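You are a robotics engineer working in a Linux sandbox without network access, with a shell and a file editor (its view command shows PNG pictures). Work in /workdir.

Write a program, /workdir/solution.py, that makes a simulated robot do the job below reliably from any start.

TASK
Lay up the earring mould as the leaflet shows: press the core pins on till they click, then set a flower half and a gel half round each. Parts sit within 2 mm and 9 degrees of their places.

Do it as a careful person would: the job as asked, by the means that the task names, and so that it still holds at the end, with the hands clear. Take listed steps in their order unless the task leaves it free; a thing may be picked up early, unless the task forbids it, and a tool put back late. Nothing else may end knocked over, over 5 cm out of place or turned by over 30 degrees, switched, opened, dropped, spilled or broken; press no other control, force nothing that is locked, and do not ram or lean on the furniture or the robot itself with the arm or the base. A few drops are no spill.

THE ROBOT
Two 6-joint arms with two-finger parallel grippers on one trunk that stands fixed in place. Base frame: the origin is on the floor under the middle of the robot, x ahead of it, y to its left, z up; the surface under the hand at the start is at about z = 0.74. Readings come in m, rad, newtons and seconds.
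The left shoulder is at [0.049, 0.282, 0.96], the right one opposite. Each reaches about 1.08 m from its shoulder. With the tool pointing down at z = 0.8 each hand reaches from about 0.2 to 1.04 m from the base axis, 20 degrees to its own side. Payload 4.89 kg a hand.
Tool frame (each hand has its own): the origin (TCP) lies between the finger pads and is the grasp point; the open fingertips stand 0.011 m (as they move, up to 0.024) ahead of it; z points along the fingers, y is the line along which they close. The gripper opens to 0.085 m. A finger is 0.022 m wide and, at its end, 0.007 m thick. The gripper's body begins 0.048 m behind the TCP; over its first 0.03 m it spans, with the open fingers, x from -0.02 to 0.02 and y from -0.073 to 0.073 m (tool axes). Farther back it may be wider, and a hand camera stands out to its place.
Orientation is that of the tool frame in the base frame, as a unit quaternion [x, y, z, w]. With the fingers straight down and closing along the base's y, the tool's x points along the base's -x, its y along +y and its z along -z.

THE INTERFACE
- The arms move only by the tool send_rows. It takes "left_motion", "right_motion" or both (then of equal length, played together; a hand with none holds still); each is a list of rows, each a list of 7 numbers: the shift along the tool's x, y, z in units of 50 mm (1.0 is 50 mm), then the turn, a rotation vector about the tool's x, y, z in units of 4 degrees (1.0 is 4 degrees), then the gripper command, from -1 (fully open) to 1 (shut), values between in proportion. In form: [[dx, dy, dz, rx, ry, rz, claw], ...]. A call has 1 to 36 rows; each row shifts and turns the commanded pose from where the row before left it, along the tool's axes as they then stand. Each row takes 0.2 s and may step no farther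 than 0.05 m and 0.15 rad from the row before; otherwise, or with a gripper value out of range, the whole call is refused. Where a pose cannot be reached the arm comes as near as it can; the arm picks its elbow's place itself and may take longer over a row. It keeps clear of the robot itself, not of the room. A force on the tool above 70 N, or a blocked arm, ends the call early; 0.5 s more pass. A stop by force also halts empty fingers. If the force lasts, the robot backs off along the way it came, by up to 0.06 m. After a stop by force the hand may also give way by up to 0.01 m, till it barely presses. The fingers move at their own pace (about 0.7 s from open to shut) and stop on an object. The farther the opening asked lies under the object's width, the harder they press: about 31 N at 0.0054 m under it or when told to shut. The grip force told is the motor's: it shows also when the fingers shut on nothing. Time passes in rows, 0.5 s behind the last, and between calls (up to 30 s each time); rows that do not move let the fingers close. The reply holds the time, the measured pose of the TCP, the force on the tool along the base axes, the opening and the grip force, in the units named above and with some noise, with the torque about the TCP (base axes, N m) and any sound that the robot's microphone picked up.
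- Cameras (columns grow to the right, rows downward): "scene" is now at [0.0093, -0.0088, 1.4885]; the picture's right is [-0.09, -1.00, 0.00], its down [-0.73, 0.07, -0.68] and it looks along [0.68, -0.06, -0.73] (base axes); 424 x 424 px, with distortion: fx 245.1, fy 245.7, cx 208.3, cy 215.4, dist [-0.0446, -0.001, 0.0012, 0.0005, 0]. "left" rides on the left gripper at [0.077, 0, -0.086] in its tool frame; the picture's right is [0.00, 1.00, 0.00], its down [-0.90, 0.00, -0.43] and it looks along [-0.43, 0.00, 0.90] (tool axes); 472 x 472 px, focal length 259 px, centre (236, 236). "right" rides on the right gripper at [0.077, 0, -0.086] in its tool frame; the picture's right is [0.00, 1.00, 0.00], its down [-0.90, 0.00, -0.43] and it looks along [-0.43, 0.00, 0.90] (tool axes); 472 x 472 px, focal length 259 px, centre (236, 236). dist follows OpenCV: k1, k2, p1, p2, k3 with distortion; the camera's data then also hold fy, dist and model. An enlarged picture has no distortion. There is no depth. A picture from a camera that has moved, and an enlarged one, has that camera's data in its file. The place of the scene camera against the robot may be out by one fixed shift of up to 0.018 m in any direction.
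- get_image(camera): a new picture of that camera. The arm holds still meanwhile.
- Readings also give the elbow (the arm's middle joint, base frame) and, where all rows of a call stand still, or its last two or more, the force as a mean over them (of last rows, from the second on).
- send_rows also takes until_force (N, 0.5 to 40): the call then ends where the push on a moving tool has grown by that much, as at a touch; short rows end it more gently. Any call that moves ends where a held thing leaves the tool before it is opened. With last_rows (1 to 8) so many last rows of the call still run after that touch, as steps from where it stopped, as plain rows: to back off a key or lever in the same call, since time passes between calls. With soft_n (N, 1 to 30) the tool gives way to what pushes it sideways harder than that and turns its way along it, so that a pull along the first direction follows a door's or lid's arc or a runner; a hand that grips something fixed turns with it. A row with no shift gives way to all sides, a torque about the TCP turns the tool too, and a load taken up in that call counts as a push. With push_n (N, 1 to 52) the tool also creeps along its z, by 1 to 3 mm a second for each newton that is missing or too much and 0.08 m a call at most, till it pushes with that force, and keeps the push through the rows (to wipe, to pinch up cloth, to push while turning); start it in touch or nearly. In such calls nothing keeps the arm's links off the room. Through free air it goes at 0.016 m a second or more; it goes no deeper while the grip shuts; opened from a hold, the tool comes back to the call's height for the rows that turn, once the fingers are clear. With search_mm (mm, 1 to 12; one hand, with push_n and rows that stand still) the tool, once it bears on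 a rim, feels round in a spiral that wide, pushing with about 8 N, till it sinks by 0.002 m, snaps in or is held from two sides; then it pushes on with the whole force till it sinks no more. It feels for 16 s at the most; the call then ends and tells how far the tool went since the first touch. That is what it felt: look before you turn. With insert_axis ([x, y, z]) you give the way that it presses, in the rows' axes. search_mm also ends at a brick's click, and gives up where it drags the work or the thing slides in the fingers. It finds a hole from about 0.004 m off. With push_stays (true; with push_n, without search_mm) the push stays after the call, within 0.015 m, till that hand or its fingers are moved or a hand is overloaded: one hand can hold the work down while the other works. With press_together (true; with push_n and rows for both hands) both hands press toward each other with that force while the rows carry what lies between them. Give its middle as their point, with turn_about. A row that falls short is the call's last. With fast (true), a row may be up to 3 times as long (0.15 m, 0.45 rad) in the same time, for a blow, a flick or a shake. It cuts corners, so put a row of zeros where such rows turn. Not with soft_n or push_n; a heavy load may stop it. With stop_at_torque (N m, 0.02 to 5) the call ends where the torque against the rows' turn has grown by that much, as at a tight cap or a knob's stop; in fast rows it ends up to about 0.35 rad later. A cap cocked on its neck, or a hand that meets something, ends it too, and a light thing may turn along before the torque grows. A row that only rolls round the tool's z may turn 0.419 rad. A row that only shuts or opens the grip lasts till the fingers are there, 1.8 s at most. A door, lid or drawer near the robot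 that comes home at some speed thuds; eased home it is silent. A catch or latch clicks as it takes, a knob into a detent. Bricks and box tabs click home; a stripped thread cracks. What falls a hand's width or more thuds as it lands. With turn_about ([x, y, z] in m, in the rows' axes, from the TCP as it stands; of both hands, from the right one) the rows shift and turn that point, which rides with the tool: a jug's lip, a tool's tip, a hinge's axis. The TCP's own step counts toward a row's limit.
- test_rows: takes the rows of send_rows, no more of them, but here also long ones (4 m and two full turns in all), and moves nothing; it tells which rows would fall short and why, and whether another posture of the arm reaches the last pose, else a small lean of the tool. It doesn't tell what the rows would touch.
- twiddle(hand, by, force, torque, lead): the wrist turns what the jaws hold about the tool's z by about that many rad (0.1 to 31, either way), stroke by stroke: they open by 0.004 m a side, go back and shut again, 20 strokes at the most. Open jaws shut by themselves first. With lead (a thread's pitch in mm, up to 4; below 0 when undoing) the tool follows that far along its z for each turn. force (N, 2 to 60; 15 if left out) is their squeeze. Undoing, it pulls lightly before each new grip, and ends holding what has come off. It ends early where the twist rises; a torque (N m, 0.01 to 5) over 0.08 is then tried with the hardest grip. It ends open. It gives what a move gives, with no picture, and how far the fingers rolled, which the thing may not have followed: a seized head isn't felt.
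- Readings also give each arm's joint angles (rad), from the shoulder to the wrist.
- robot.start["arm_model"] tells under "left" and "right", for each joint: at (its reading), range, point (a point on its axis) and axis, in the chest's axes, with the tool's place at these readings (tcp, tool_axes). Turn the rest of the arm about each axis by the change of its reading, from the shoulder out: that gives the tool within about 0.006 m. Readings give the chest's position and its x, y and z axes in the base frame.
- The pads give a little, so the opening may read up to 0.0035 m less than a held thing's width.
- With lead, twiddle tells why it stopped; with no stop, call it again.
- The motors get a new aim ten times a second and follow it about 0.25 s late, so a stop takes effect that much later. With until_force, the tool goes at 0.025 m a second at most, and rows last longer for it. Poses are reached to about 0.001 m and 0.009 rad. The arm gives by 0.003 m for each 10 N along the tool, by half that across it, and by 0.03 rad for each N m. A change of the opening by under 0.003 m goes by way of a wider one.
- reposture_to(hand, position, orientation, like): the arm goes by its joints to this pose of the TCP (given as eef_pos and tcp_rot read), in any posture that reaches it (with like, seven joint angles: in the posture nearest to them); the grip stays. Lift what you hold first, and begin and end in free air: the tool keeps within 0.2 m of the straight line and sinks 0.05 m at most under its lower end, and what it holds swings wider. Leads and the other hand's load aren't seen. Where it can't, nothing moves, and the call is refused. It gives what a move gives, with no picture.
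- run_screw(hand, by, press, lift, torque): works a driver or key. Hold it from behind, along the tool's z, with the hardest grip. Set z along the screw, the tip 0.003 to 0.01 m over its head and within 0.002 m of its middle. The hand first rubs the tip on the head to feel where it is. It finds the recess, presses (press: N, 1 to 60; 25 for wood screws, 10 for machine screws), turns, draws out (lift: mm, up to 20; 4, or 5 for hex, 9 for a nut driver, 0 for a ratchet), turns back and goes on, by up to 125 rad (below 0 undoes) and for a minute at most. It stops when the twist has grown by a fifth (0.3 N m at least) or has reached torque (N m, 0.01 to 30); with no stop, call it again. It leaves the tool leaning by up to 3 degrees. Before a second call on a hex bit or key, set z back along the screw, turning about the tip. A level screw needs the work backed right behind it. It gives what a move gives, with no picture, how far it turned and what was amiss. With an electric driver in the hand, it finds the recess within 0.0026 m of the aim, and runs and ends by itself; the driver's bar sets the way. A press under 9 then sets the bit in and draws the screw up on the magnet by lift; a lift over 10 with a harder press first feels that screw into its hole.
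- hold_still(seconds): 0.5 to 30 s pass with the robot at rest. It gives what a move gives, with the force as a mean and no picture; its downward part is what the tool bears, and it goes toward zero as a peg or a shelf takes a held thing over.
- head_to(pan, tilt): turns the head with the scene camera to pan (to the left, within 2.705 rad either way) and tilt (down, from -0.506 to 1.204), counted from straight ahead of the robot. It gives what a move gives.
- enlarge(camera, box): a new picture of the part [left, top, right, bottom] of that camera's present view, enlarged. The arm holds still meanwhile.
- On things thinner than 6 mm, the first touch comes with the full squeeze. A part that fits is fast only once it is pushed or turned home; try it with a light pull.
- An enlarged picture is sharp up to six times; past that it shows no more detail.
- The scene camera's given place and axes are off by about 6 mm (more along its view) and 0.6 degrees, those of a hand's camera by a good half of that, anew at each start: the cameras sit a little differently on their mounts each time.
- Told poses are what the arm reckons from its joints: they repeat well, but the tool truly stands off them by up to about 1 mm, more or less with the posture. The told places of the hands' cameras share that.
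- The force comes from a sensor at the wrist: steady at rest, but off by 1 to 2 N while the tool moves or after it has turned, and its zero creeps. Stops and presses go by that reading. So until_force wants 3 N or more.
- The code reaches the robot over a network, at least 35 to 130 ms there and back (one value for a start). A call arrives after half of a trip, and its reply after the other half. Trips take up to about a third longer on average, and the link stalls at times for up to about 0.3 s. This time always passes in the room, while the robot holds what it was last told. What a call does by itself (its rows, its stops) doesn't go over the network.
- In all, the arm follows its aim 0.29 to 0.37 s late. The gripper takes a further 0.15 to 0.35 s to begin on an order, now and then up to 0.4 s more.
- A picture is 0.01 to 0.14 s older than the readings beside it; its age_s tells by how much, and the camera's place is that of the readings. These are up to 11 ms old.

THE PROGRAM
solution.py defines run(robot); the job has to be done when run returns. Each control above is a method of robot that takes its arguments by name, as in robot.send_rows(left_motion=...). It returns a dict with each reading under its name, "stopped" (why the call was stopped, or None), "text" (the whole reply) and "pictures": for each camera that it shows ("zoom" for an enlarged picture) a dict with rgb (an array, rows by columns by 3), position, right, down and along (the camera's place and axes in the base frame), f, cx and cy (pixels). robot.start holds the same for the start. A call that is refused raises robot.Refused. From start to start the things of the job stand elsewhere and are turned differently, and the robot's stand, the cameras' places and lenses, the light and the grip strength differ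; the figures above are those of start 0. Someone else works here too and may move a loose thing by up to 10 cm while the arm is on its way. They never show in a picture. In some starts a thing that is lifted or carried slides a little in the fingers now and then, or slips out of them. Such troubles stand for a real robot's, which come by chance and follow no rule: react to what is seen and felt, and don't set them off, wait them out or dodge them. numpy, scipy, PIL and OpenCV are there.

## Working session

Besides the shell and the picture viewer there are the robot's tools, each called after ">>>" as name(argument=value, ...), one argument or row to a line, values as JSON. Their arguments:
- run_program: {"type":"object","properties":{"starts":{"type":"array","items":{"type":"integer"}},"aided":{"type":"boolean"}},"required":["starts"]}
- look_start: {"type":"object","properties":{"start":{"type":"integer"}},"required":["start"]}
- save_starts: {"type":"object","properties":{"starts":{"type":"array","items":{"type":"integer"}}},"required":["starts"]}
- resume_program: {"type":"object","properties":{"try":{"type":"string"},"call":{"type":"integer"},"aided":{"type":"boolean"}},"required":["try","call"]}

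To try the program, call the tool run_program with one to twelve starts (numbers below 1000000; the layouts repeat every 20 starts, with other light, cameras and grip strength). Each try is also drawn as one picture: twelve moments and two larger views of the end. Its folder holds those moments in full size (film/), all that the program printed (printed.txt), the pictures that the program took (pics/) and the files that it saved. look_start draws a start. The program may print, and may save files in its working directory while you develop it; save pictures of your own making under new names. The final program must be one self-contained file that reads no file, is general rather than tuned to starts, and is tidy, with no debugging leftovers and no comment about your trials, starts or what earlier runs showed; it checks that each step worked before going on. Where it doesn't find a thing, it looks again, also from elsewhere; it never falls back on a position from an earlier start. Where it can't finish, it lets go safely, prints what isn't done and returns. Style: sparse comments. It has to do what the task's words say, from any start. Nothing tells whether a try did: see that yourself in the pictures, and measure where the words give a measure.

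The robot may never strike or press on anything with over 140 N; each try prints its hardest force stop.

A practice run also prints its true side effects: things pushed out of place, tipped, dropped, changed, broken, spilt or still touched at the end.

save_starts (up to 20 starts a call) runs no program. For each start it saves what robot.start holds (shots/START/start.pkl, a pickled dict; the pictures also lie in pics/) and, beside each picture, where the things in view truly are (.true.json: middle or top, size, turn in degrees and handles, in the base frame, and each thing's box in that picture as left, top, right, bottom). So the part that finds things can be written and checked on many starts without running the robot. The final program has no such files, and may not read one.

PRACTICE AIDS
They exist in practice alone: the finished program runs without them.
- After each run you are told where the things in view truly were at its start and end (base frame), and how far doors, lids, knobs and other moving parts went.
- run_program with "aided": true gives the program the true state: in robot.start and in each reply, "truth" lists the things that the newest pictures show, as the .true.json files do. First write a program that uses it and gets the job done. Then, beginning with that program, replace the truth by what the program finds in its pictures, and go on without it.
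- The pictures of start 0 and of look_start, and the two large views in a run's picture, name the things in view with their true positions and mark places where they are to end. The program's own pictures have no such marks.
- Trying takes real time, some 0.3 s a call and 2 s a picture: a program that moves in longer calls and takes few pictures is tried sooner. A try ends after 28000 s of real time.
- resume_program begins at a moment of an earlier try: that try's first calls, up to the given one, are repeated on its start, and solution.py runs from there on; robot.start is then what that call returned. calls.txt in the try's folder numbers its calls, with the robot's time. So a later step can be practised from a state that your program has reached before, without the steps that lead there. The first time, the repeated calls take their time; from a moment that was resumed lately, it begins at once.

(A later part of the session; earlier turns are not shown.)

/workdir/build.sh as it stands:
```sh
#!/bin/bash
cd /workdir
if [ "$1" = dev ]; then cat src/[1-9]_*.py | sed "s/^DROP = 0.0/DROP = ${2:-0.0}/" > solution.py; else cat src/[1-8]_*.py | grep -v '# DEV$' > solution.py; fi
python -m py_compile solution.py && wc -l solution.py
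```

```bash
cd /workdir && sed -n 331,640p src/3_job.py; cat src/9_dev.py; cat sm.py
```

```text
    def take(self, part, grip):
        arm, rot = self.arm, grip.rot
        pos = grip.tips - rot[:, 2] * fingertip(grip.width)
        P('  grip', mm(grip.tips), round(yaw_of(rot)), mm([grip.width, grip.gap]), round(grip.cost, 1))  # DEV
        self.failed.append(grip)
        self.hover(grip.tips, rot, grip.gap)
        if arm.move((pos, rot), step=5 * MM, until_force=5):
            if arm.pos[2] > pos[2] + 2 * MM:
                raise Mishap("the fingers met something on the way down")
            arm.move((arm.pos + 0.5 * MM * UP, rot))
        gentle = part.kind != "pin" and seatable(part, rot)
        arm.grip(max(grip.width - (5 if gentle else 17) * MM, 0))
        if arm.width < arm.gap + 2 * MM or arm.width > grip.width + 3 * MM:
            arm.grip(grip.gap)
            raise Mishap(f"the fingers did not close on the {part.kind} part")
        if part.kind == "pin" and part.tilt < 8:
            part = replace(part, rot=part.rot @ turn("z", yaw_of(rot) - part.heading))
        arm.held = arm.tool.relate(replace(part, pos=part.pos + rot[:, 1] * ((arm.pos - pos) @ rot[:, 1])))
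        self.parts = [other for other in self.parts if not coincide(other, part)]
        stopped = arm.move((arm.aim + 12 * MM * UP, rot), step=5 * MM, until_force=8)
        self.check_hold()
        if stopped:
            self.let_go()
            raise Mishap("what the fingers closed on does not come away")
        self.failed = [old for old in self.failed if apart(old.tips, grip.tips) > 0.05]

    def check_hold(self):
        arm = self.arm
        if arm.width < arm.gap + 1.5 * MM:
            part, arm.held = arm.tool.carry(arm.held), None
            self.note(None, centred(part.kind, np.r_[part.middle[:2], self.mould.pos[2] + PEDESTAL], part.rot))
            raise Mishap(f"the {part.kind} part slipped out of the fingers")

    def underside(self, rot):
        """How far the fingers or the held part reach below the TCP with these tool axes."""
        soles = grid((-11 * MM, 11 * MM), np.array([-1, 1]) * (self.arm.width / 2 + 7 * MM))
        return -(np.vstack([soles + fingertip(self.arm.width) * UP, self.arm.held.skin]) @ rot[2]).min()

    def carry(self, pos, rot):
        """Bring the held part, clear of the pins, to above this pose of the tool."""
        arm = self.arm
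        height = self.mould.pos[2] + CARRY + max(self.underside(rot), self.underside(arm.rot))
        stopped = arm.travel(np.r_[pos[:2], height], rot, step=0.025)
        self.check_hold()
        if stopped:
            raise Mishap(f"the arm was {stopped}")

    def let_go(self):
        arm = self.arm
        if arm.held:
            arm.grip(arm.width + 7 * MM)
            arm.held = None
            if arm.rot[2, 2] > -0.99:
                arm.move((arm.aim - 18 * MM * arm.aim_rot[:, 2], arm.aim_rot), step=5 * MM)
        height = self.mould.pos[2] + HOVER + fingertip(arm.width)
        if arm.aim[2] < height - 2 * MM:
            arm.move((np.r_[arm.aim[:2], height], arm.aim_rot))

    def free_spots(self):
        """Bare places on the table in front of the board, the roomiest and most central first."""
        def rating(spot):
            room = [apart(spot + (ahead, 0, 0), part.middle) for part in self.parts for ahead in (0, 0.06)]
            return min(room + [0.1]) - 0.05 * abs(spot[1])

        spots = self.mould.to_base(grid([-0.21], np.linspace(-0.2, 0.4, 13)) + TABLE * UP)
        return sorted(spots, key=rating, reverse=True)

    def put_down(self, rot):
        """Set the held part down on the bare table, with the tool's axes as given."""
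        arm = self.arm
        for spot in self.free_spots():
            pos = np.r_[(spot - rot @ arm.held.middle)[:2], spot[2] + self.underside(rot)]
            if arm.reaches(pos, rot):
                break
        self.carry(pos, rot)
        arm.move((pos + 12 * MM * UP, rot), until_force=6)
        self.check_hold()
        arm.lower(pos - 5 * MM * UP, force=3)
        part = self.note(None, squared(arm.tool.carry(arm.held)))
        self.let_go()
        return part

    def set_aside(self):
        """Put the held part down so that it is a step nearer to standing the right way up."""
        part = Thing("tool", np.zeros(3), down(0)).carry(self.arm.held)
        top = part.rot[:, 2] * (-1 if part.kind in GELS and part.tilt > 90 else 1)
        tilt, axis = angle_between(top, UP), np.cross(top, UP)
        axis = axis / np.linalg.norm(axis) if np.linalg.norm(axis) > 0.01 else np.array([0, 1, 0])
        if part.kind == "pin" and 35 < tilt < 150:
            yaw, lean = -bearing(top), 0
        elif part.kind == "flower" and tilt > 105:
            yaw, lean = wrap(180 - part.heading), max(tilt - 180, -30)
        else:
            yaw, lean = yaw_of(self.arm.rot), min(tilt, 32)
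        lean = Rot.from_rotvec(np.radians(lean) * axis).as_matrix()
        self.put_down(turn("z", np.clip(yaw, -YAW_LIMIT, YAW_LIMIT)) @ lean @ down(0))

    def swing_up(self, part):
        """Raise a lying pin or an overturned flower half, if it lies ready for that in the open."""
        if part.kind == "pin" and abs(part.tilt - 90) < 10:
            heading, nip, width = bearing(part.rot[:, 2]), part.to_base(14 * MM * UP), 11.2 * MM
        elif part.kind == "flower" and part.tilt > 170:
            heading, nip, width = wrap(part.heading + 180), part.to_base((3 * MM, 0, 0)), 35.4 * MM
        else:
            return False
        if abs(heading) > 40 or self.mould.to_own(part.middle)[0] > -0.18:
            return False
        rot = down(heading, 52)
        corner = np.r_[nip[:2], self.mould.pos[2] + TABLE + 0.7 * MM]
        self.take(part, Grip(corner + 11 * MM * rot[:, 0], rot, width, width + 10 * MM))
        part = self.put_down(down(heading, 52 - 90))
        if part.kind == "flower":
            self.take(part, self.plan_grip(part))
            self.set_aside()
        return True

    # ------------------------------------------------------------ laying up

    def aim_at(self, step, cell):
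        """Carry the part over its place and measure both; returns the tool's pose that seats it."""
        arm = self.arm

        def seating():
            place = self.place(step, cell)
            return arm.pose_for(replace(place, rot=np.eye(3)) if step == "pin" else place)

        self.carry(*seating())
        self.view_cell(cell)
        part = arm.tool.carry(arm.held)
        seen = fit_held(arm.look(part.middle, 0.06), part, arm.rot)
        P('  held', part.kind, mm(arm.tool.relate(seen).pos - arm.held.pos), Rot.from_matrix(arm.tool.relate(seen).rot @ arm.held.rot.T).as_rotvec(degrees=True), round(seen.match, 2))  # DEV
        if seen.match > 0.5:
            arm.held = arm.tool.relate(seen)
        if seen.match <= 0.5 or seen.tilt > 15:
            raise Mishap(f"the {part.kind} part has slid in the fingers")
        return seating()

    def press_pin(self, cell):
        arm = self.arm
        pos, rot = self.aim_at("pin", cell)
        self.approach(rot, pos + 12 * MM * UP)
        arm.lower(pos - 7 * MM * UP, force=14)
        self.check_hold()
        P('  press', mm(arm.pos - pos), arm.clicked)  # DEV
        if not arm.clicked:
            arm.move((arm.aim, rot), push_n=18, search_mm=4)
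            self.check_hold()
            P('  search', mm(arm.pos - pos), arm.clicked)  # DEV
        if not arm.clicked and arm.pos[2] > pos[2] + MM:
            raise Mishap("the pin did not click")
        return arm.clicked

    def set_half(self, step, cell):
        """Lower the half beside the pin, slide its notch up to the pin and sink it into the cavity."""
        arm = self.arm
        pos, rot = self.aim_at(step, cell)
        beside = pos + 3 * MM * self.place(step, cell).rot[:, 0]
        self.approach(rot, np.r_[beside[:2], arm.aim[2]], beside + 11 * MM * UP, pos + 9 * MM * UP)
        for _ in range(2):
            if arm.pos[2] > pos[2] + 4 * MM:
                arm.lower(pos - MM * UP, force=3.5)
        P('  off', mm(arm.pos - pos))  # DEV

    def approach(self, rot, *route):
        stopped = self.arm.move(*((pos, rot) for pos in route), step=5 * MM, until_force=6)
        self.check_hold()
        if stopped:
            raise Mishap("the part met something above its place")

    def is_down(self, step, cell):
        """Press on a pin's top, or on a half astride its pin, and feel whether it is right down."""
        place = self.place(step, cell)
        if step == "pin":
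            height = self.feel(place.to_base(PIN_LENGTH * UP), down(0), 0, force=14)
        else:
            height = self.feel(place.to_base((9 * MM, 0, THICKNESS)), down(place.heading + 180), 17 * MM)
        P('  pat', mm(height))  # DEV
        return abs(height) < 1.3 * MM

    def looks_seated(self, view, step, cell):
        place = self.place(step, cell)
        seen = refine([view], place, (MM, MM, 0), (0, 0, 4))
        turned = 0 if step == "pin" else abs(wrap(seen.heading - place.heading))
        P('  seat', step, cell, mm(seen.middle - place.middle)[:2], round(turned, 1), round(seen.match, 2), has_colour(view, seen))  # DEV
        return (seen.match > 0.5 and apart(seen.middle, place.middle) < 1.7 * MM and turned < 7
                and has_colour(view, seen))

    def verify(self, step, cell, clicked=False):
        """Tick a place off if its part sits there by touch and by sight, else strike it off."""
        place = self.place(step, cell)
        self.done.discard((step, cell))
        if not clicked and not self.is_down(step, cell):
            return False
        if not self.looks_seated(self.view_cell(cell), step, cell):
            self.hover(place.pos, down(crosswise(yaw_of(self.arm.rot))), 50 * MM)
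            if not self.looks_seated(self.view_cell(cell), step, cell):
                return False
        self.done.add((step, cell))
        self.parts = [part for part in self.parts if not coincide(part, place)]
        return True

    def fill(self, step, cell, part):
        arm = self.arm
        part = self.locate(part)
        self.searched = 0
        for key in self.undone():
            place = self.place(*key)
            if place.kind == part.kind and apart(place.middle, part.middle) < 4 * MM and part.tilt < 25:
                if self.verify(*key):
                    return
        if any(apart(grip.tips, part.middle) < 0.03 for grip in self.failed):
            view = arm.look(part.middle, 0.16)
            self.enlist(self.loose_parts(view, self.mould, part.middle, 0.07, KINDS, ()))
        if self.swing_up(part):
            return
        grip = self.plan_grip(part)
        self.take(part, grip)
        if not seatable(part, grip.rot) or apart(arm.root, self.place(step, cell).pos) > REACH:
            return self.set_aside()
        clicked = self.press_pin(cell) if step == "pin" else self.set_half(step, cell)
        self.let_go()
        if not self.verify(step, cell, clicked):
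            self.note(None, replace(self.place(step, cell), sunk=0))
            raise Mishap(f"the {part.kind} part does not sit in its place")

    def choose(self, step, cells):
        """The part to take next, with the arm and the cell that suit it best."""
        def stretch(way):
            arm, part, cell = way
            place = self.place(step, cell).pos
            far = max(apart(arm.root, part.middle), apart(arm.root, place), 0.86)
            return far + 0.02 * (arm is not self.arm) + 0.01 * apart(part.middle, place)

        def priority(way):
            arm, part, _ = way
            return (part is self.urgent, part.match > 0.65, part.tilt < 20,
                    arm is not self.nearest_arm(self.mould.pos), stretch(way))

        ways = [[(arm, part, cell) for arm in self.arms for cell in cells
                 if self.place(step, cell).kind == part.kind] for part in self.parts]
        return max((min(options, key=stretch) for options in ways if options), default=None, key=priority)

    def audit(self):
        """Look over the whole mould, and check each place that does not look as it should."""
        self.use(self.nearest_arm(self.mould.pos))
        self.hover(self.mould.pos - 0.02 * down(0)[:, 0], down(0), 0.085, 0.08)
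        view = self.arm.look(self.mould.pos, 0.17)
        self.track_mould(view)
        doubted = [key for key in PLACES if self.looks_seated(view, *key) != (key in self.done)]
        P('  audit', doubted)  # DEV
        for key in doubted:
            self.verify(*key)

    def advance(self):
        """Get one part nearer to its place."""
        if not self.head.mould:
            self.survey()
            self.pedestals = self.pedestals or [
                self.mould.to_own(part.middle) for part in self.parts if part.kind != "pin"]
        if not self.colours:
            self.use(self.nearest_arm(self.mould.pos))
            self.parts = [self.mould.carry(self.head.mould.relate(part)) for part in self.parts]
        step = self.undone()[0][0]
        cells = [cell for other, cell in self.undone() if other == step]
        way = self.choose(step, cells)
        if not way:
            return self.search({self.place(step, cell).kind for cell in cells})
        arm, part, cell = way
        self.use(arm)
        self.fill(step, cell, part)
        if all((step, cell) in self.done for cell in cells):
            self.audit()

    def clear_hand(self):
        arm = self.arm
        if not arm:
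            return
        if arm.held:
            with suppress(Mishap):
                self.set_aside()
        if arm.held:
            arm.lower(np.r_[arm.aim[:2], TABLE_Z], force=3)
        self.let_go()

    def lay_up(self):
        for _ in range(TRIES):
            try:
                self.advance()
            except Mishap as mishap:
                print(f"Trying again: {mishap}.")
                P('MISHAP', mishap)  # DEV
                self.clear_hand()
            if not self.undone():
                return
        raise Stuck("too many tries went wrong")


def run(robot):
    job = Job(robot)
    try:
        job.lay_up()
        print("The mould is laid up.")
    except (Stuck, robot.Refused) as reason:
        missing = ", ".join(f"{step} {cell + 1}" for step, cell in job.undone())
        print(f"Stopped: {reason}. Not done, by cavity: {missing}.")
    with suppress(Stuck, robot.Refused):
        job.clear_hand()
        for arm in job.arms:
            arm.park()


# ================================================================ DEV HARNESS
import pickle, traceback, time, sys, builtins
np.set_printoptions(suppress=True, linewidth=250, precision=2)
DROP = 0.0
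OUT = open('out.txt', 'w'); LOG = []
def P(*a): builtins.print(*a, file=OUT, flush=True)
def mm(v): return np.round(np.asarray(v) * 1000, 1).tolist()
def show(t): return None if t is None else f"{t.kind}@{mm(t.middle)} h{bearing(t.rot[:, 2 if t.kind == 'pin' else 0]):.1f} t{t.tilt:.1f} m{t.match:.2f}"
Thing.__repr__ = show
def callers():
    f, names = sys._getframe(2), []
    while f and f.f_code.co_name != 'run':
        if f.f_code.co_name not in ('move', 'look', 'picture', 'wrapped', '<genexpr>', '<listcomp>'): names.append(f.f_code.co_name)
        f = f.f_back
    return '<'.join(names[:2])
class Spy:
    def __init__(s, robot):
        s.robot, s.start, s.Refused, s.n = robot, dict(robot.start), robot.Refused, 0
        global RNG; s.drops = 0; RNG = np.random.default_rng(int(robot.start['pictures']['scene']['rgb'].sum()))
    def __getattr__(s, name):
        def call(**k):
            if DROP and name == 'send_rows':
                f, chain = sys._getframe(1), []
                while f: chain.append(f.f_code.co_name); f = f.f_back
                key = [x for x in k if 'motion' in x][0]; rows = k[key]
                if 'aim_at' in chain and len(rows) > 3 and s.drops < 8 and RNG.random() < DROP * (0.35 if 'press_pin' in chain else 1):
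                    i = RNG.integers(0, len(rows)) if RNG.random() < 0.6 else len(rows) - RNG.integers(1, 4); s.drops += 1
                    r = s.robot.send_rows(**{key: [r_[:6] + [r_[6] if j < i else r_[6] - 0.45] for j, r_ in enumerate(rows)]}); s.n += 1
                    P('MISHAP (dropped by test)', r['stopped'])
                    r2 = s.robot.send_rows(**{key: [[0] * 6 + [rows[0][6]]]}); s.n += 1
                    return dict(r2, stopped=r['stopped'])
            r = getattr(s.robot, name)(**k); s.n += 1; who = callers()
            if name in ('enlarge', 'get_image'):
                pic = list(r['pictures'].values())[0]
                LOG.append(dict(tag=who, cam=k['camera'], pic=pic, truth=r.get('truth'), fits=[], call=s.n))
                P(f'  #{s.n} pic {len(LOG) - 1} {who}')
            elif name == 'send_rows':
                side = 'left' if 'left_motion' in k else 'right'
                extra = [l[:170] for l in r['text'].split('\n') if not l.startswith(('left_', 'right_', 'left joints', 'right joints', 'chest', 'head ', 'clock', 'truth'))]
                e = Rot.from_matrix(Rot.from_quat(r[side + '_tcp_rot']).as_matrix() @ down(0).T).as_euler('ZYX', degrees=True)
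                P(f"  #{s.n} t{r['clock']} {side[0]} {who}", mm(r[side + '_eef_pos']), np.round(e, 1).tolist(), 'F', np.asarray(r[side + '_ft_force']).tolist(), 'w', mm(r[side + '_gripper_width']), r[side + '_gripper_force'], {a: b for a, b in k.items() if 'motion' not in a} or '', extra or '')
            return r
        return call
def trace_fn(owner, name):
    fn = owner[name] if isinstance(owner, dict) else getattr(owner, name)
    def wrapped(*a, **k):
        if not isinstance(owner, dict): P('>', name, *[x.name if isinstance(x, Camera) else mm(x) if isinstance(x, np.ndarray) and x.ndim == 1 else x for x in a[1:] if not (isinstance(x, np.ndarray) and x.ndim > 1)])
        res = fn(*a, **k)
        things = [t for t in (res if isinstance(res, (list, tuple)) else [res]) if isinstance(t, Thing)]
        for v in [x for x in (a[0] if isinstance(a[0], list) else a[:1]) if isinstance(x, View)]:
            for l in LOG[::-1]:
                if l['pic']['rgb'] is v.picture['rgb']:
                    if name == 'confirm': l['fits'] = sorted(l['fits'] * l.get('conf', 0) + [(t.kind, t.pos, t.rot, t.match) for t in things], key=lambda f: -f[3])[:1]; l['conf'] = 1; break
                    l['fits'] += [(t.kind, t.pos, t.rot, t.match) for t in things]
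                    l.setdefault('args', []).append((name, [(x.kind, x.pos, x.rot) if isinstance(x, Thing) else [(y.kind, y.pos, y.rot, 0, y.sunk) for y in x] if isinstance(x, list) else x for x in a[1:] if not callable(x)]))
                    break
        P('<', name, res if things or not isinstance(res, (np.ndarray, tuple)) else '')
        return res
    if isinstance(owner, dict): owner[name] = wrapped
    else: setattr(owner, name, wrapped)
for name in ('fit_mould', 'find_parts', 'fit_held', 'confirm'):
    if name in globals(): trace_fn(globals(), name)
if 'Job' in globals():
    for name in ('survey', 'peer', 'verify', 'calibrate', 'fill', 'locate', 'pick', 'press_pin', 'set_half', 'set_aside', 'search', 'measure'):
        if hasattr(Job, name): trace_fn(Job, name)
_look = Camera.look
def look(self, point, span):
    v = _look(self, point, span); LOG[-1].update(eye=v.eye, axes=v.axes, cast=v.cast, point=point, span=span, mould=self.mould and (self.mould.pos, self.mould.rot)); return v
Camera.look = look
import builtins, collections
SAID = collections.Counter()
def print(text): SAID[text[:150].replace('Trying again: ', '')] += 1
real_run = run
def run(robot):
    t0 = time.process_time()
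    try:
        real_run(Spy(robot))
    except Exception:
        P(traceback.format_exc()); builtins.print(traceback.format_exc()[-300:])
    finally:
        builtins.print(dict(SAID))
        for l in LOG:
            l['pic'] = dict(l['pic'], rgb=cv2.imencode('.png', l['pic']['rgb'])[1])
        pickle.dump(LOG, open('log.pkl', 'wb')); P('cpu', time.process_time() - t0)
import sys,re
for d in sys.argv[1:]:
    print('==',d)
    out=''
    for l in open(d+'/out.txt'):
        l=l.rstrip()
        if l.startswith('> fill'): out+='\n'+' '.join(l.split()[2:4])+':'
        elif l.startswith('MISHAP'): out+=' !!'+l[6:]
        elif re.match(r'> (survey|peer|set_aside|search)',l): out+=' '+l.split()[1].upper()
        elif l.startswith('  cal'): out+=' CAL '+l.split()[-1]
        elif l.startswith('  held'):
            m=re.match(r'  held \S+ (\[.*?\]) \[(.*?)\] (\S+)',l); out+=' H%s%s %s'%(m[1].replace(' ',''),[round(float(x)) for x in m[2].split()],m[3])
        elif l.startswith('  audit'): out+='\n'+l
        elif re.match(r'  (press|search|off|pat) ',l): out+=' '+l.strip().replace(', ',',')
        elif l.startswith('> verify'): ver=1
        elif l.startswith('< verify'): ver=0
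        elif l.startswith('  seat') and ver: out+=' seat '+' '.join(l.split()[3:]).replace(', ',',')
    print(out.replace('True','T').replace('False','F').replace('-0.0','0').replace('0.0,','0,'))
```

```bash
cd /workdir && ./build.sh dev && ls tries 2>/dev/null | tail -3; ls -d */ | head -30
```

```text
1420 solution.py
__pycache__/
old/
pics/
runs/
shots/
src/
start0/
```

>>> run_program(
  starts=[5,11,13,7,10,30,35,36],
  aided=true,
)

```text
start 5: the program ran to its end; ended at 755 s after 553 calls; force stops 0; side effects: none; picture: runs/024_start5/film.png
truly, at the start (base frame, m): flower half middle [0.495, 0.13, 0.763], turned -90.0 degrees; beige gel half middle [0.563, -0.222, 0.763], turned -90.0 degrees; flower half middle [0.495, 0.06, 0.763], turned -90.0 degrees; beige gel half middle [0.563, -0.292, 0.763], turned -90.0 degrees; flower half middle [0.563, 0.13, 0.763], turned -90.0 degrees; pink gel half middle [0.631, -0.222, 0.763], turned -90.0 degrees; flower half middle [0.563, 0.06, 0.763], turned -90.0 degrees; pink gel half middle [0.631, -0.292, 0.763], turned -90.0 degrees; flower half middle [0.631, 0.13, 0.763], turned -90.0 degrees; green gel half middle [0.495, -0.222, 0.763], turned -90.0 degrees; flower half middle [0.631, 0.06, 0.763], turned -90.0 degrees; green gel half middle [0.495, -0.292, 0.763], turned -90.0 degrees; core pin middle [0.429, -0.116, 0.745], turned 93.0 degrees; core pin middle [0.653, 0.241, 0.763], turned -70.0 degrees; core pin middle [0.535, -0.346, 0.763], turned 100.0 degrees; core pin middle [0.449, 0.077, 0.763], turned 162.0 degrees
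truly, at the end (base frame, m): flower half middle [0.508, -0.056, 0.762], turned -91.0 degrees; beige gel half middle [0.508, -0.038, 0.762], turned -91.0 degrees; flower half middle [0.509, -0.093, 0.762], turned 90.0 degrees; beige gel half middle [0.508, -0.111, 0.762], turned 90.0 degrees; flower half middle [0.56, -0.056, 0.762], turned -91.0 degrees; pink gel half middle [0.56, -0.038, 0.762], turned -91.0 degrees; flower half middle [0.56, -0.093, 0.762], turned 89.0 degrees; pink gel half middle [0.56, -0.111, 0.762], turned 90.0 degrees; flower half middle [0.612, -0.056, 0.762], turned -90.0 degrees; green gel half middle [0.612, -0.038, 0.762], turned -90.0 degrees; flower half middle [0.612, -0.093, 0.762], turned 91.0 degrees; green gel half middle [0.612, -0.111, 0.762], turned 91.0 degrees; core pin middle [0.56, -0.046, 0.771], turned -10.0 degrees; core pin middle [0.56, -0.103, 0.771], turned -167.0 degrees; core pin middle [0.612, -0.046, 0.771], turned -70.0 degrees; core pin middle [0.612, -0.103, 0.771], turned 100.0 degrees
{'The mould is laid up.': 1}

start 11: the program ran to its end; ended at 805 s after 551 calls; force stops 0; side effects: none; picture: runs/024_start11/film.png
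truly, at the start (base frame, m): flower half middle [0.645, 0.13, 0.763], turned -90.0 degrees; beige gel half middle [0.713, -0.222, 0.763], turned -90.0 degrees; flower half middle [0.645, 0.06, 0.763], turned -90.0 degrees; beige gel half middle [0.713, -0.292, 0.763], turned -90.0 degrees; flower half middle [0.713, 0.13, 0.763], turned -90.0 degrees; pink gel half middle [0.781, -0.222, 0.763], turned -90.0 degrees; flower half middle [0.713, 0.06, 0.763], turned -90.0 degrees; pink gel half middle [0.781, -0.292, 0.763], turned -90.0 degrees; flower half middle [0.781, 0.13, 0.763], turned -90.0 degrees; green gel half middle [0.645, -0.222, 0.763], turned -90.0 degrees; green gel half middle [0.645, -0.292, 0.763], turned -90.0 degrees; core pin middle [0.58, 0.054, 0.745], turned -90.0 degrees; core pin middle [0.588, -0.078, 0.751], turned 128.0 degrees; core pin middle [0.55, 0.154, 0.751], turned 35.0 degrees; core pin middle [0.636, -0.255, 0.763], turned 48.0 degrees; core pin middle [0.723, 0.024, 0.763], turned 13.0 degrees
truly, at the end (base frame, m): flower half middle [0.658, -0.056, 0.762], turned -89.0 degrees; beige gel half middle [0.658, -0.038, 0.762], turned -89.0 degrees; flower half middle [0.658, -0.093, 0.762], turned 90.0 degrees; beige gel half middle [0.658, -0.111, 0.762], turned 90.0 degrees; flower half middle [0.71, -0.056, 0.762], turned -90.0 degrees; pink gel half middle [0.71, -0.038, 0.762], turned -90.0 degrees; flower half middle [0.762, -0.092, 0.762], turned 91.0 degrees; pink gel half middle [0.71, -0.11, 0.762], turned 90.0 degrees; flower half middle [0.762, -0.056, 0.762], turned -90.0 degrees; green gel half middle [0.762, -0.038, 0.762], turned -90.0 degrees; flower half middle [0.711, -0.093, 0.762], turned 90.0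 degrees; green gel half middle [0.763, -0.111, 0.762], turned 92.0 degrees; core pin middle [0.762, -0.103, 0.771], turned 11.0 degrees; core pin middle [0.71, -0.046, 0.771], turned 128.0 degrees; core pin middle [0.658, -0.046, 0.771], turned 35.0 degrees; core pin middle [0.71, -0.103, 0.771], turned 49.0 degrees
{'The mould is laid up.': 1}

start 13: the program ran to its end; ended at 821 s after 593 calls; force stops 0; side effects: none; picture: runs/024_start13/film.png
truly, at the start (base frame, m): flower half middle [0.595, 0.03, 0.763], turned -90.0 degrees; beige gel half middle [0.663, -0.322, 0.763], turned -90.0 degrees; flower half middle [0.595, -0.04, 0.763], turned -90.0 degrees; beige gel half middle [0.663, -0.392, 0.763], turned -90.0 degrees; flower half middle [0.663, 0.03, 0.763], turned -90.0 degrees; pink gel half middle [0.731, -0.322, 0.763], turned -90.0 degrees; flower half middle [0.663, -0.04, 0.763], turned -90.0 degrees; pink gel half middle [0.731, -0.392, 0.763], turned -90.0 degrees; flower half middle [0.731, 0.03, 0.763], turned -90.0 degrees; green gel half middle [0.595, -0.322, 0.763], turned -90.0 degrees; flower half middle [0.731, -0.04, 0.763], turned -90.0 degrees; green gel half middle [0.595, -0.392, 0.763], turned -90.0 degrees; core pin middle [0.629, 0.064, 0.763], turned 36.0 degrees; core pin middle [0.826, -0.391, 0.763], turned -106.0 degrees; core pin middle [0.53, -0.422, 0.745], turned 90.0 degrees; core pin middle [0.561, -0.003, 0.763], turned 7.0 degrees
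truly, at the end (base frame, m): flower half middle [0.608, -0.156, 0.762], turned -90.0 degrees; beige gel half middle [0.608, -0.138, 0.762], turned -91.0 degrees; flower half middle [0.608, -0.193, 0.762], turned 90.0 degrees; beige gel half middle [0.608, -0.211, 0.762], turned 90.0 degrees; flower half middle [0.66, -0.156, 0.762], turned -90.0 degrees; pink gel half middle [0.66, -0.138, 0.762], turned -88.0 degrees; flower half middle [0.66, -0.193, 0.762], turned 90.0 degrees; pink gel half middle [0.66, -0.211, 0.762], turned 90.0 degrees; flower half middle [0.712, -0.156, 0.762], turned -90.0 degrees; green gel half middle [0.712, -0.138, 0.762], turned -91.0 degrees; flower half middle [0.712, -0.193, 0.762], turned 89.0 degrees; green gel half middle [0.712, -0.21, 0.762], turned 90.0 degrees; core pin middle [0.608, -0.146, 0.771], turned 36.0 degrees; core pin middle [0.712, -0.203, 0.771], turned -106.0 degrees; core pin middle [0.712, -0.146, 0.771], turned -118.0 degrees; core pin middle [0.608, -0.203, 0.771], turned -10.0 degrees
{'The mould is laid up.': 1}

start 7: the program ran to its end; ended at 732 s after 501 calls; force stops 0; side effects: none; picture: runs/024_start7/film.png
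truly, at the start (base frame, m): flower half middle [0.595, -0.02, 0.763], turned -90.0 degrees; beige gel half middle [0.663, -0.372, 0.763], turned -90.0 degrees; flower half middle [0.595, -0.09, 0.763], turned -90.0 degrees; beige gel half middle [0.663, -0.442, 0.763], turned -90.0 degrees; flower half middle [0.663, -0.02, 0.763], turned -90.0 degrees; flower half middle [0.663, -0.09, 0.763], turned -90.0 degrees; pink gel half middle [0.731, -0.442, 0.763], turned -90.0 degrees; flower half middle [0.731, -0.02, 0.763], turned -90.0 degrees; green gel half middle [0.595, -0.372, 0.763], turned -90.0 degrees; flower half middle [0.731, -0.09, 0.763], turned -90.0 degrees; green gel half middle [0.595, -0.442, 0.763], turned -90.0 degrees; core pin middle [0.751, 0.16, 0.751], turned 140.0 degrees; core pin middle [0.614, -0.399, 0.763], turned 94.0 degrees; core pin middle [0.768, -0.099, 0.763], turned 102.0 degrees; core pin middle [0.742, -0.547, 0.763], turned -75.0 degrees; core pin middle [0.587, 0.017, 0.763], turned -94.0 degrees
truly, at the end (base frame, m): flower half middle [0.608, -0.207, 0.762], turned -89.0 degrees; beige gel half middle [0.609, -0.189, 0.762], turned -90.0 degrees; flower half middle [0.609, -0.243, 0.762], turned 90.0 degrees; beige gel half middle [0.609, -0.261, 0.762], turned 90.0 degrees; flower half middle [0.661, -0.207, 0.762], turned -90.0 degrees; pink gel half middle [0.661, -0.189, 0.762], turned -90.0 degrees; flower half middle [0.661, -0.243, 0.762], turned 89.0 degrees; pink gel half middle [0.661, -0.261, 0.762], turned 89.0 degrees; flower half middle [0.713, -0.207, 0.762], turned -90.0 degrees; green gel half middle [0.712, -0.189, 0.762], turned -90.0 degrees; flower half middle [0.713, -0.243, 0.762],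 turned 90.0 degrees; green gel half middle [0.713, -0.261, 0.762], turned 90.0 degrees; core pin middle [0.609, -0.197, 0.771], turned 52.0 degrees; core pin middle [0.661, -0.254, 0.771], turned 140.0 degrees; core pin middle [0.713, -0.196, 0.771], turned 102.0 degrees; core pin middle [0.713, -0.253, 0.771], turned -76.0 degrees
{'The mould is laid up.': 1}

start 10: the program ran to its end; ended at 666 s after 478 calls; force stops 0; side effects: none; picture: runs/024_start10/film.png
truly, at the start (base frame, m): flower half middle [0.495, -0.02, 0.763], turned -90.0 degrees; beige gel half middle [0.563, -0.372, 0.763], turned -90.0 degrees; flower half middle [0.495, -0.09, 0.763], turned -90.0 degrees; beige gel half middle [0.563, -0.442, 0.763], turned -90.0 degrees; flower half middle [0.563, -0.02, 0.763], turned -90.0 degrees; pink gel half middle [0.631, -0.372, 0.763], turned -90.0 degrees; flower half middle [0.563, -0.09, 0.763], turned -90.0 degrees; pink gel half middle [0.631, -0.442, 0.763], turned -90.0 degrees; flower half middle [0.631, -0.02, 0.763], turned -90.0 degrees; flower half middle [0.631, -0.09, 0.763], turned -90.0 degrees; core pin middle [0.534, 0.019, 0.763], turned 55.0 degrees; core pin middle [0.7, -0.395, 0.763], turned 97.0 degrees; core pin middle [0.584, 0.034, 0.763], turned 16.0 degrees; core pin middle [0.646, -0.615, 0.751], turned -21.0 degrees; core pin middle [0.681, -0.262, 0.763], turned 112.0 degrees; core pin middle [0.727, -0.382, 0.763], turned 44.0 degrees
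truly, at the end (base frame, m): flower half middle [0.508, -0.207, 0.762], turned -90.0 degrees; beige gel half middle [0.508, -0.189, 0.762], turned -89.0 degrees; flower half middle [0.612, -0.207, 0.762], turned -89.0 degrees; beige gel half middle [0.508, -0.262, 0.762], turned 89.0 degrees; flower half middle [0.56, -0.207, 0.762], turned -90.0 degrees; pink gel half middle [0.56, -0.189, 0.762], turned -89.0 degrees; flower half middle [0.56, -0.244, 0.762], turned 89.0 degrees; pink gel half middle [0.56, -0.261, 0.762], turned 90.0 degrees; flower half middle [0.508, -0.244, 0.762], turned 89.0 degrees; green gel half middle [0.612, -0.189, 0.762], turned -91.0 degrees; flower half middle [0.612, -0.244, 0.762], turned 91.0 degrees; green gel half middle [0.612, -0.261, 0.762], turned 91.0 degrees; core pin middle [0.508, -0.197, 0.771], turned 55.0 degrees; core pin middle [0.612, -0.197, 0.771], turned 100.0 degrees; core pin middle [0.56, -0.197, 0.771], turned 14.0 degrees; core pin middle [0.612, -0.254, 0.771], turned 69.0 degrees
{'the pin part slipped out of the fingers.': 1, 'The mould is laid up.': 1}

start 30: the program ran to its end; ended at 684 s after 482 calls; force stops 0; side effects: none; picture: runs/024_start30/film.png
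truly, at the start (base frame, m): flower half middle [0.495, -0.02, 0.763], turned -90.0 degrees; beige gel half middle [0.563, -0.372, 0.763], turned -90.0 degrees; flower half middle [0.495, -0.09, 0.763], turned -90.0 degrees; beige gel half middle [0.563, -0.442, 0.763], turned -90.0 degrees; flower half middle [0.563, -0.02, 0.763], turned -90.0 degrees; pink gel half middle [0.631, -0.372, 0.763], turned -90.0 degrees; flower half middle [0.563, -0.09, 0.763], turned -90.0 degrees; pink gel half middle [0.631, -0.442, 0.763], turned -90.0 degrees; flower half middle [0.631, -0.02, 0.763], turned -90.0 degrees; green gel half middle [0.495, -0.372, 0.763], turned -90.0 degrees; flower half middle [0.631, -0.09, 0.763], turned -90.0 degrees; green gel half middle [0.495, -0.442, 0.763], turned -90.0 degrees; core pin middle [0.534, 0.019, 0.763], turned 55.0 degrees; core pin middle [0.7, -0.395, 0.763], turned 97.0 degrees; core pin middle [0.584, 0.034, 0.763], turned 16.0 degrees; core pin middle [0.646, -0.615, 0.751], turned -21.0 degrees
truly, at the end (base frame, m): flower half middle [0.509, -0.206, 0.762], turned -92.0 degrees; beige gel half middle [0.509, -0.189, 0.762], turned -91.0 degrees; flower half middle [0.508, -0.243, 0.762], turned 90.0 degrees; beige gel half middle [0.509, -0.261, 0.762], turned 90.0 degrees; flower half middle [0.561, -0.206, 0.762], turned -91.0 degrees; pink gel half middle [0.561, -0.189, 0.762], turned -89.0 degrees; flower half middle [0.561, -0.243, 0.762], turned 90.0 degrees; pink gel half middle [0.561, -0.261, 0.762], turned 90.0 degrees; flower half middle [0.612, -0.206, 0.762], turned -91.0 degrees; green gel half middle [0.613, -0.188, 0.762], turned -90.0 degrees; flower half middle [0.613, -0.243, 0.762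], turned 89.0 degrees; green gel half middle [0.613, -0.261, 0.762], turned 90.0 degrees; core pin middle [0.509, -0.196, 0.771], turned 56.0 degrees; core pin middle [0.613, -0.196, 0.771], turned 98.0 degrees; core pin middle [0.561, -0.196, 0.771], turned 16.0 degrees; core pin middle [0.613, -0.253, 0.771], turned 69.0 degrees
{'the pin part slipped out of the fingers.': 1, 'The mould is laid up.': 1}

start 35: the program ran to its end; ended at 672 s after 497 calls; force stops 0; side effects: none; picture: runs/024_start35/film.png
truly, at the start (base frame, m): flower half middle [0.545, 0.08, 0.763], turned -90.0 degrees; beige gel half middle [0.613, -0.272, 0.763], turned -90.0 degrees; flower half middle [0.545, 0.01, 0.763], turned -90.0 degrees; beige gel half middle [0.613, -0.342, 0.763], turned -90.0 degrees; flower half middle [0.613, 0.08, 0.763], turned -90.0 degrees; pink gel half middle [0.681, -0.272, 0.763], turned -90.0 degrees; flower half middle [0.613, 0.01, 0.763], turned -90.0 degrees; pink gel half middle [0.681, -0.342, 0.763], turned -90.0 degrees; flower half middle [0.681, 0.08, 0.763], turned -90.0 degrees; green gel half middle [0.545, -0.272, 0.763], turned -90.0 degrees; flower half middle [0.681, 0.01, 0.763], turned -90.0 degrees; green gel half middle [0.545, -0.342, 0.763], turned -90.0 degrees; core pin middle [0.465, -0.096, 0.751], turned 9.0 degrees; core pin middle [0.685, -0.24, 0.763], turned 3.0 degrees; core pin middle [0.587, 0.232, 0.751], turned 146.0 degrees; core pin middle [0.769, -0.179, 0.763], turned -3.0 degrees
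truly, at the end (base frame, m): flower half middle [0.558, -0.106, 0.762], turned -90.0 degrees; beige gel half middle [0.558, -0.088, 0.762], turned -90.0 degrees; flower half middle [0.558, -0.143, 0.762], turned 89.0 degrees; beige gel half middle [0.557, -0.161, 0.762], turned 88.0 degrees; flower half middle [0.609, -0.106, 0.762], turned -90.0 degrees; pink gel half middle [0.61, -0.088, 0.762], turned -89.0 degrees; flower half middle [0.61, -0.143, 0.762], turned 90.0 degrees; pink gel half middle [0.61, -0.161, 0.762], turned 90.0 degrees; flower half middle [0.662, -0.106, 0.762], turned -90.0 degrees; green gel half middle [0.662, -0.088, 0.762], turned -91.0 degrees; flower half middle [0.661, -0.143, 0.762], turned 91.0 degrees; green gel half middle [0.662, -0.161, 0.762], turned 91.0 degrees; core pin middle [0.558, -0.153, 0.771], turned 9.0 degrees; core pin middle [0.61, -0.096, 0.771], turned 3.0 degrees; core pin middle [0.558, -0.096, 0.771], turned 84.0 degrees; core pin middle [0.61, -0.153, 0.771], turned -5.0 degrees
{'The mould is laid up.': 1}

start 36: the program ran to its end; ended at 727 s after 523 calls; force stops 0; side effects: none; picture: runs/024_start36/film.png
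truly, at the start (base frame, m): flower half middle [0.595, 0.08, 0.763], turned -90.0 degrees; beige gel half middle [0.663, -0.272, 0.763], turned -90.0 degrees; flower half middle [0.595, 0.01, 0.763], turned -90.0 degrees; beige gel half middle [0.663, -0.342, 0.763], turned -90.0 degrees; flower half middle [0.663, 0.08, 0.763], turned -90.0 degrees; pink gel half middle [0.731, -0.272, 0.763], turned -90.0 degrees; flower half middle [0.663, 0.01, 0.763], turned -90.0 degrees; flower half middle [0.731, 0.08, 0.763], turned -90.0 degrees; green gel half middle [0.595, -0.272, 0.763], turned -90.0 degrees; flower half middle [0.731, 0.01, 0.763], turned -90.0 degrees; green gel half middle [0.595, -0.342, 0.763], turned -90.0 degrees; core pin middle [0.674, 0.181, 0.763], turned 78.0 degrees; core pin middle [0.807, -0.06, 0.763], turned -144.0 degrees; core pin middle [0.538, -0.446, 0.751], turned -93.0 degrees; core pin middle [0.763, 0.236, 0.751], turned 145.0 degrees; core pin middle [0.655, -0.241, 0.763], turned 117.0 degrees
truly, at the end (base frame, m): flower half middle [0.608, -0.107, 0.762], turned -89.0 degrees; beige gel half middle [0.607, -0.089, 0.762], turned -89.0 degrees; flower half middle [0.607, -0.144, 0.762], turned 93.0 degrees; beige gel half middle [0.608, -0.162, 0.762], turned 91.0 degrees; flower half middle [0.66, -0.107, 0.762], turned -92.0 degrees; pink gel half middle [0.66, -0.089, 0.762], turned -92.0 degrees; flower half middle [0.659, -0.143, 0.762], turned 90.0 degrees; pink gel half middle [0.66, -0.161, 0.762], turned 89.0 degrees; flower half middle [0.712, -0.107, 0.762], turned -89.0 degrees; green gel half middle [0.712, -0.089, 0.762], turned -90.0 degrees; flower half middle [0.712, -0.144, 0.762], turned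 90.0 degrees; green gel half middle [0.712, -0.161, 0.762], turned 90.0 degrees; core pin middle [0.66, -0.097, 0.771], turned 78.0 degrees; core pin middle [0.712, -0.154, 0.771], turned -114.0 degrees; core pin middle [0.66, -0.154, 0.771], turned -144.0 degrees; core pin middle [0.608, -0.154, 0.771], turned -100.0 degrees
{'the pin part slipped out of the fingers.': 2, 'The mould is laid up.': 1}
```

View /workdir/runs/024_start36/film.png

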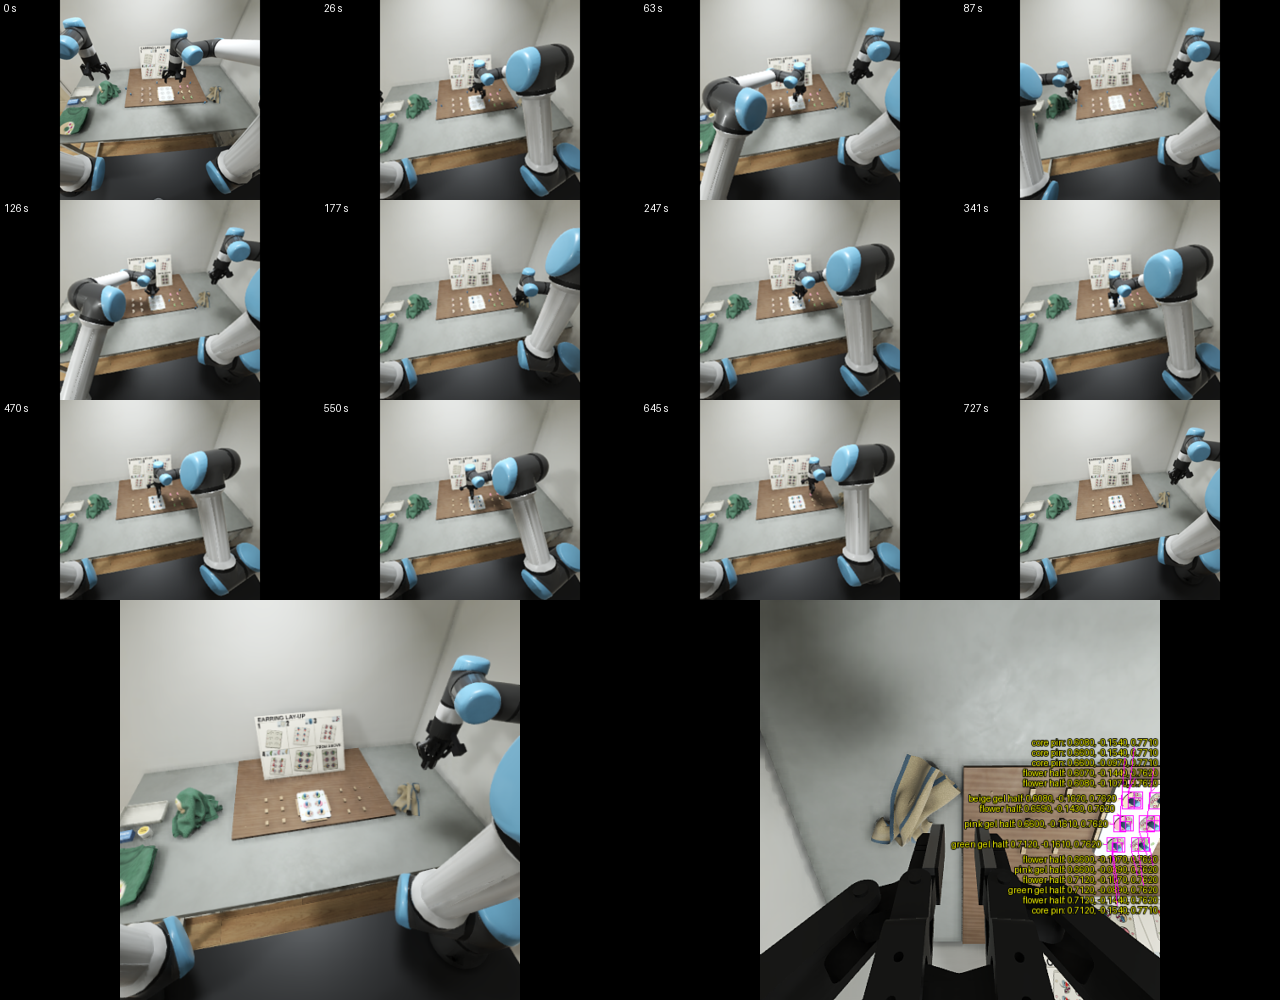

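```bash
cd /workdir && python sm.py runs/024_start36 | cut -c1-220; ./build.sh dev 0.3
```

```text
== runs/024_start36
 SURVEY CAL -3.5 CAL -4.2
pin 4: !! the pin part slipped out of the fingers
pin 4: H[-0.9,0.1,0][0, 0, 0] 0.69 press [0.4,0,-0.6] T seat [0.4,0.1] 0 0.88 T
pin 2: H[-0.9,0.1,0.0][0, 0, 0] 0.71 press [0.8,-0.1,-0.8] T seat [0.5,0.0] 0 0.9 T
pin 1: !! the pin part slipped out of the fingers
pin 1: H[-1.0,0.2,0][0, 0, 0] 0.73 press [1.3,-0.3,-0.9] T seat [0.3,0.0] 0 0.85 T
pin 5: H[0.1,0,0.0][0, 0, 0] 0.75 press [0.4,-0.1,-0.2] T seat [0.4,0.0] 0 0.84 T
pin 3: H[-0.3,-0.1,0.0][0, 0, 0] 0.71 press [0.6,-0.2,-0.4] T seat [0.3,0] 0 0.84 T
pin 0: H[-0.3,0.1,0.0][0, 0, 0] 0.72 press [0.8,0.2,-0.1] T seat [0.5,0.0] 0 0.87 T
  audit []
flower 4: H[0,0.1,0.0][0, 0, 0] 0.7 off [0.3,0.1,3.3] pat 0.2 seat [0.2,0.7] 1.1 0.81 T
flower 0: H[0.1,0.1,0][0, 0, 0] 0.7 off [0.7,0.1,3.7] pat 0.4 seat [0.3,0.4] 0.5 0.8 T
flower 2: H[-0.1,0.2,0][0, 0, 0] 0.69 off [-0.1,0.3,3.5] pat 0.3 seat [-0.2,0.4] 1.3 0.81 T
flower 1: H[-0.1,-0.3,0][0, 0, 0] 0.77 off [-0.5,0.2,3.7] pat 0.2 seat [-0.3,-0.5] 3.3 0.84 T
flower 3: H[-0.4,-0.1,0.0][0, 0, 0] 0.77 off [-0.3,0,2.9] pat 0.4 seat [-0.3,0.0] 1.2 0.83 T
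flower 5: H[-0.5,-0.3,0][0, 0, 0] 0.78 off [-0.3,0.1,4.0] pat 0.3 seat [-0.1,-0.6] 0.6 0.81 T
  audit []
gel 5: H[-1.1,0.4,2.4][1, -2, -11] 0.91 off [0.2,-0.1,1.7] pat 0.3 seat [0.2,0.1] 0.4 0.94 T
gel 4: H[0,-0.2,0.0][0, 0, 0] 0.89 off [0.1,-0.3,3.1] pat 0.2 seat [-0.3,0] 0.7 0.97 T
gel 3: H[-0.1,0.1,0][0, 0, 0] 0.84 off [0.1,0.4,2.9] pat 0.2 seat [0.1,0.2] 0.7 0.94 T
gel 1: H[0.1,0.1,0.0][0, 0, 0] 0.86 off [-0.1,0.2,3.2] pat 0.2 seat [0.2,0.1] 0.7 0.91 T
gel 2: H[0,-0.1,0.0][0, 0, 0] 0.9 off [0.2,0,3.0] pat 0.2 seat [0.1,0.1] 1.4 0.96 T
gel 0: H[-0.1,-0.1,0.0][0, 0, 1] 0.86 off [0,0.3,3.2] pat 0.2 seat [-0.2,-0.1] 0.9 0.9 T
  audit [('gel', 3)] pat 0.4 seat [0.1,0.2] 0.7 0.94 T
1420 solution.py
```

```bash
cd /workdir && grep -n -B7 -A8 'MISHAP' runs/024_start36/out.txt | cut -c1-230 | head -60
```

```text
88-  #60 t92.8 l travel<hover [762.8, 238.9, 824.1] [90.0, 0.0, 0.2] F [-0.5, -1.0, -0.8] w 20.7 0.2  
89-  #61 t95.6 l take<fill [762.4, 238.9, 774.7] [89.9, 0.0, 0.2] F [0.1, -0.1, 0.1] w 20.7 0.1 {'until_force': 5} 
90-  #62 t96.9 l grip<take [762.4, 238.9, 774.6] [89.9, 0.0, 0.2] F [0.2, -0.2, 0.1] w 10.9 22.4  
91-  #63 t98.2 l take<fill [762.6, 238.9, 786.3] [89.9, 0.0, 0.2] F [-0.4, 0.4, -0.8] w 10.9 21.7 {'until_force': 8} 
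92-> press_pin 4
93-  #64 t99.3 l travel<carry [762.7, 238.9, 822.1] [89.9, 0.0, 0.2] F [-0.6, -0.5, -0.8] w 10.9 21.8  
94-  #65 t102.0 l travel<carry [732.4, 30.6, 822.3] [34.3, -0.1, 0.3] F [0.4, 0.8, 0.7] w 0.0 17.6  ['stopped in row 11 (left hand): the held thing left the tool; the commanded pose is now the measured one']
95:MISHAP the pin part slipped out of the fingers
96-  #66 t103.0 l let_go<clear_hand [732.9, 32.1, 824.4] [34.6, -0.2, 0.3] F [0.6, 1.0, 0.3] w 0.0 17.6  
97-> fill pin 4 pin@[730.4, 29.3, 759.5] h-87.1 t0.2 m0.00
98-> locate pin@[730.4, 29.3, 759.5] h-87.1 t0.2 m0.00
99-  #67 t105.3 l travel<hover [730.7, 30.5, 824.2] [90.2, -0.2, 0.1] F [-0.4, 0.2, -0.2] w 50.0 0.1  
100-  #68 t106.2 l travel<hover [730.6, 30.6, 821.5] [90.2, -0.2, 0.1] F [-0.4, -0.1, -0.2] w 50.0 0.1  
101-  #70 pic 15 inspect<locate
102-< find_parts []
103-  #71 pic 16 inspect<locate
--
182-  #115 t170.4 r travel<hover [538.1, -446.3, 824.2] [0.2, -0.2, -0.1] F [2.6, 3.4, 7.1] w 20.7 0.0  
183-  #116 t173.1 r take<fill [538.8, -446.3, 776.5] [0.2, -0.2, -0.1] F [0.8, -0.4, 0.5] w 20.7 0.1 {'until_force': 5} 
184-  #117 t174.4 r grip<take [538.8, -446.3, 776.4] [0.2, -0.2, -0.1] F [0.9, -0.4, 0.4] w 10.9 21.9  
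185-  #118 t175.8 r take<fill [538.6, -446.4, 788.6] [0.2, -0.2, -0.1] F [-0.1, -0.2, -0.5] w 10.9 21.7 {'until_force': 8} 
186-> press_pin 1
187-  #119 t176.9 r travel<carry [538.6, -446.4, 824.7] [0.1, 0.1, -0.1] F [-0.3, 0.0, -0.8] w 10.9 21.8  
188-  #120 t179.3 r travel<carry [580.4, -272.1, 823.7] [0.2, 0.2, -0.2] F [-0.1, -0.8, 0.0] w 0.0 18.0  ['stopped in row 10 (right hand): the held thing left the tool; the commanded pose is now the measured one']
189:MISHAP the pin part slipped out of the fingers
190-> fill pin 1 pin@[579.4, -272.2, 759.8] h14.2 t0.5 m0.00
191-> locate pin@[579.4, -272.2, 759.8] h14.2 t0.5 m0.00
192-  #121 t181.0 r travel<hover [578.9, -274.0, 821.8] [0.1, 0.2, -0.3] F [-0.1, -0.1, -0.4] w 50.7 0.0  
193-  #123 pic 26 inspect<locate
194-< find_parts []
195-  #124 pic 27 inspect<locate
196-< find_parts [pin@[659.2, -239.7, 759.7] h-163.8 t0.0 m0.90]
197-  #125 pic 28 inspect<locate
```

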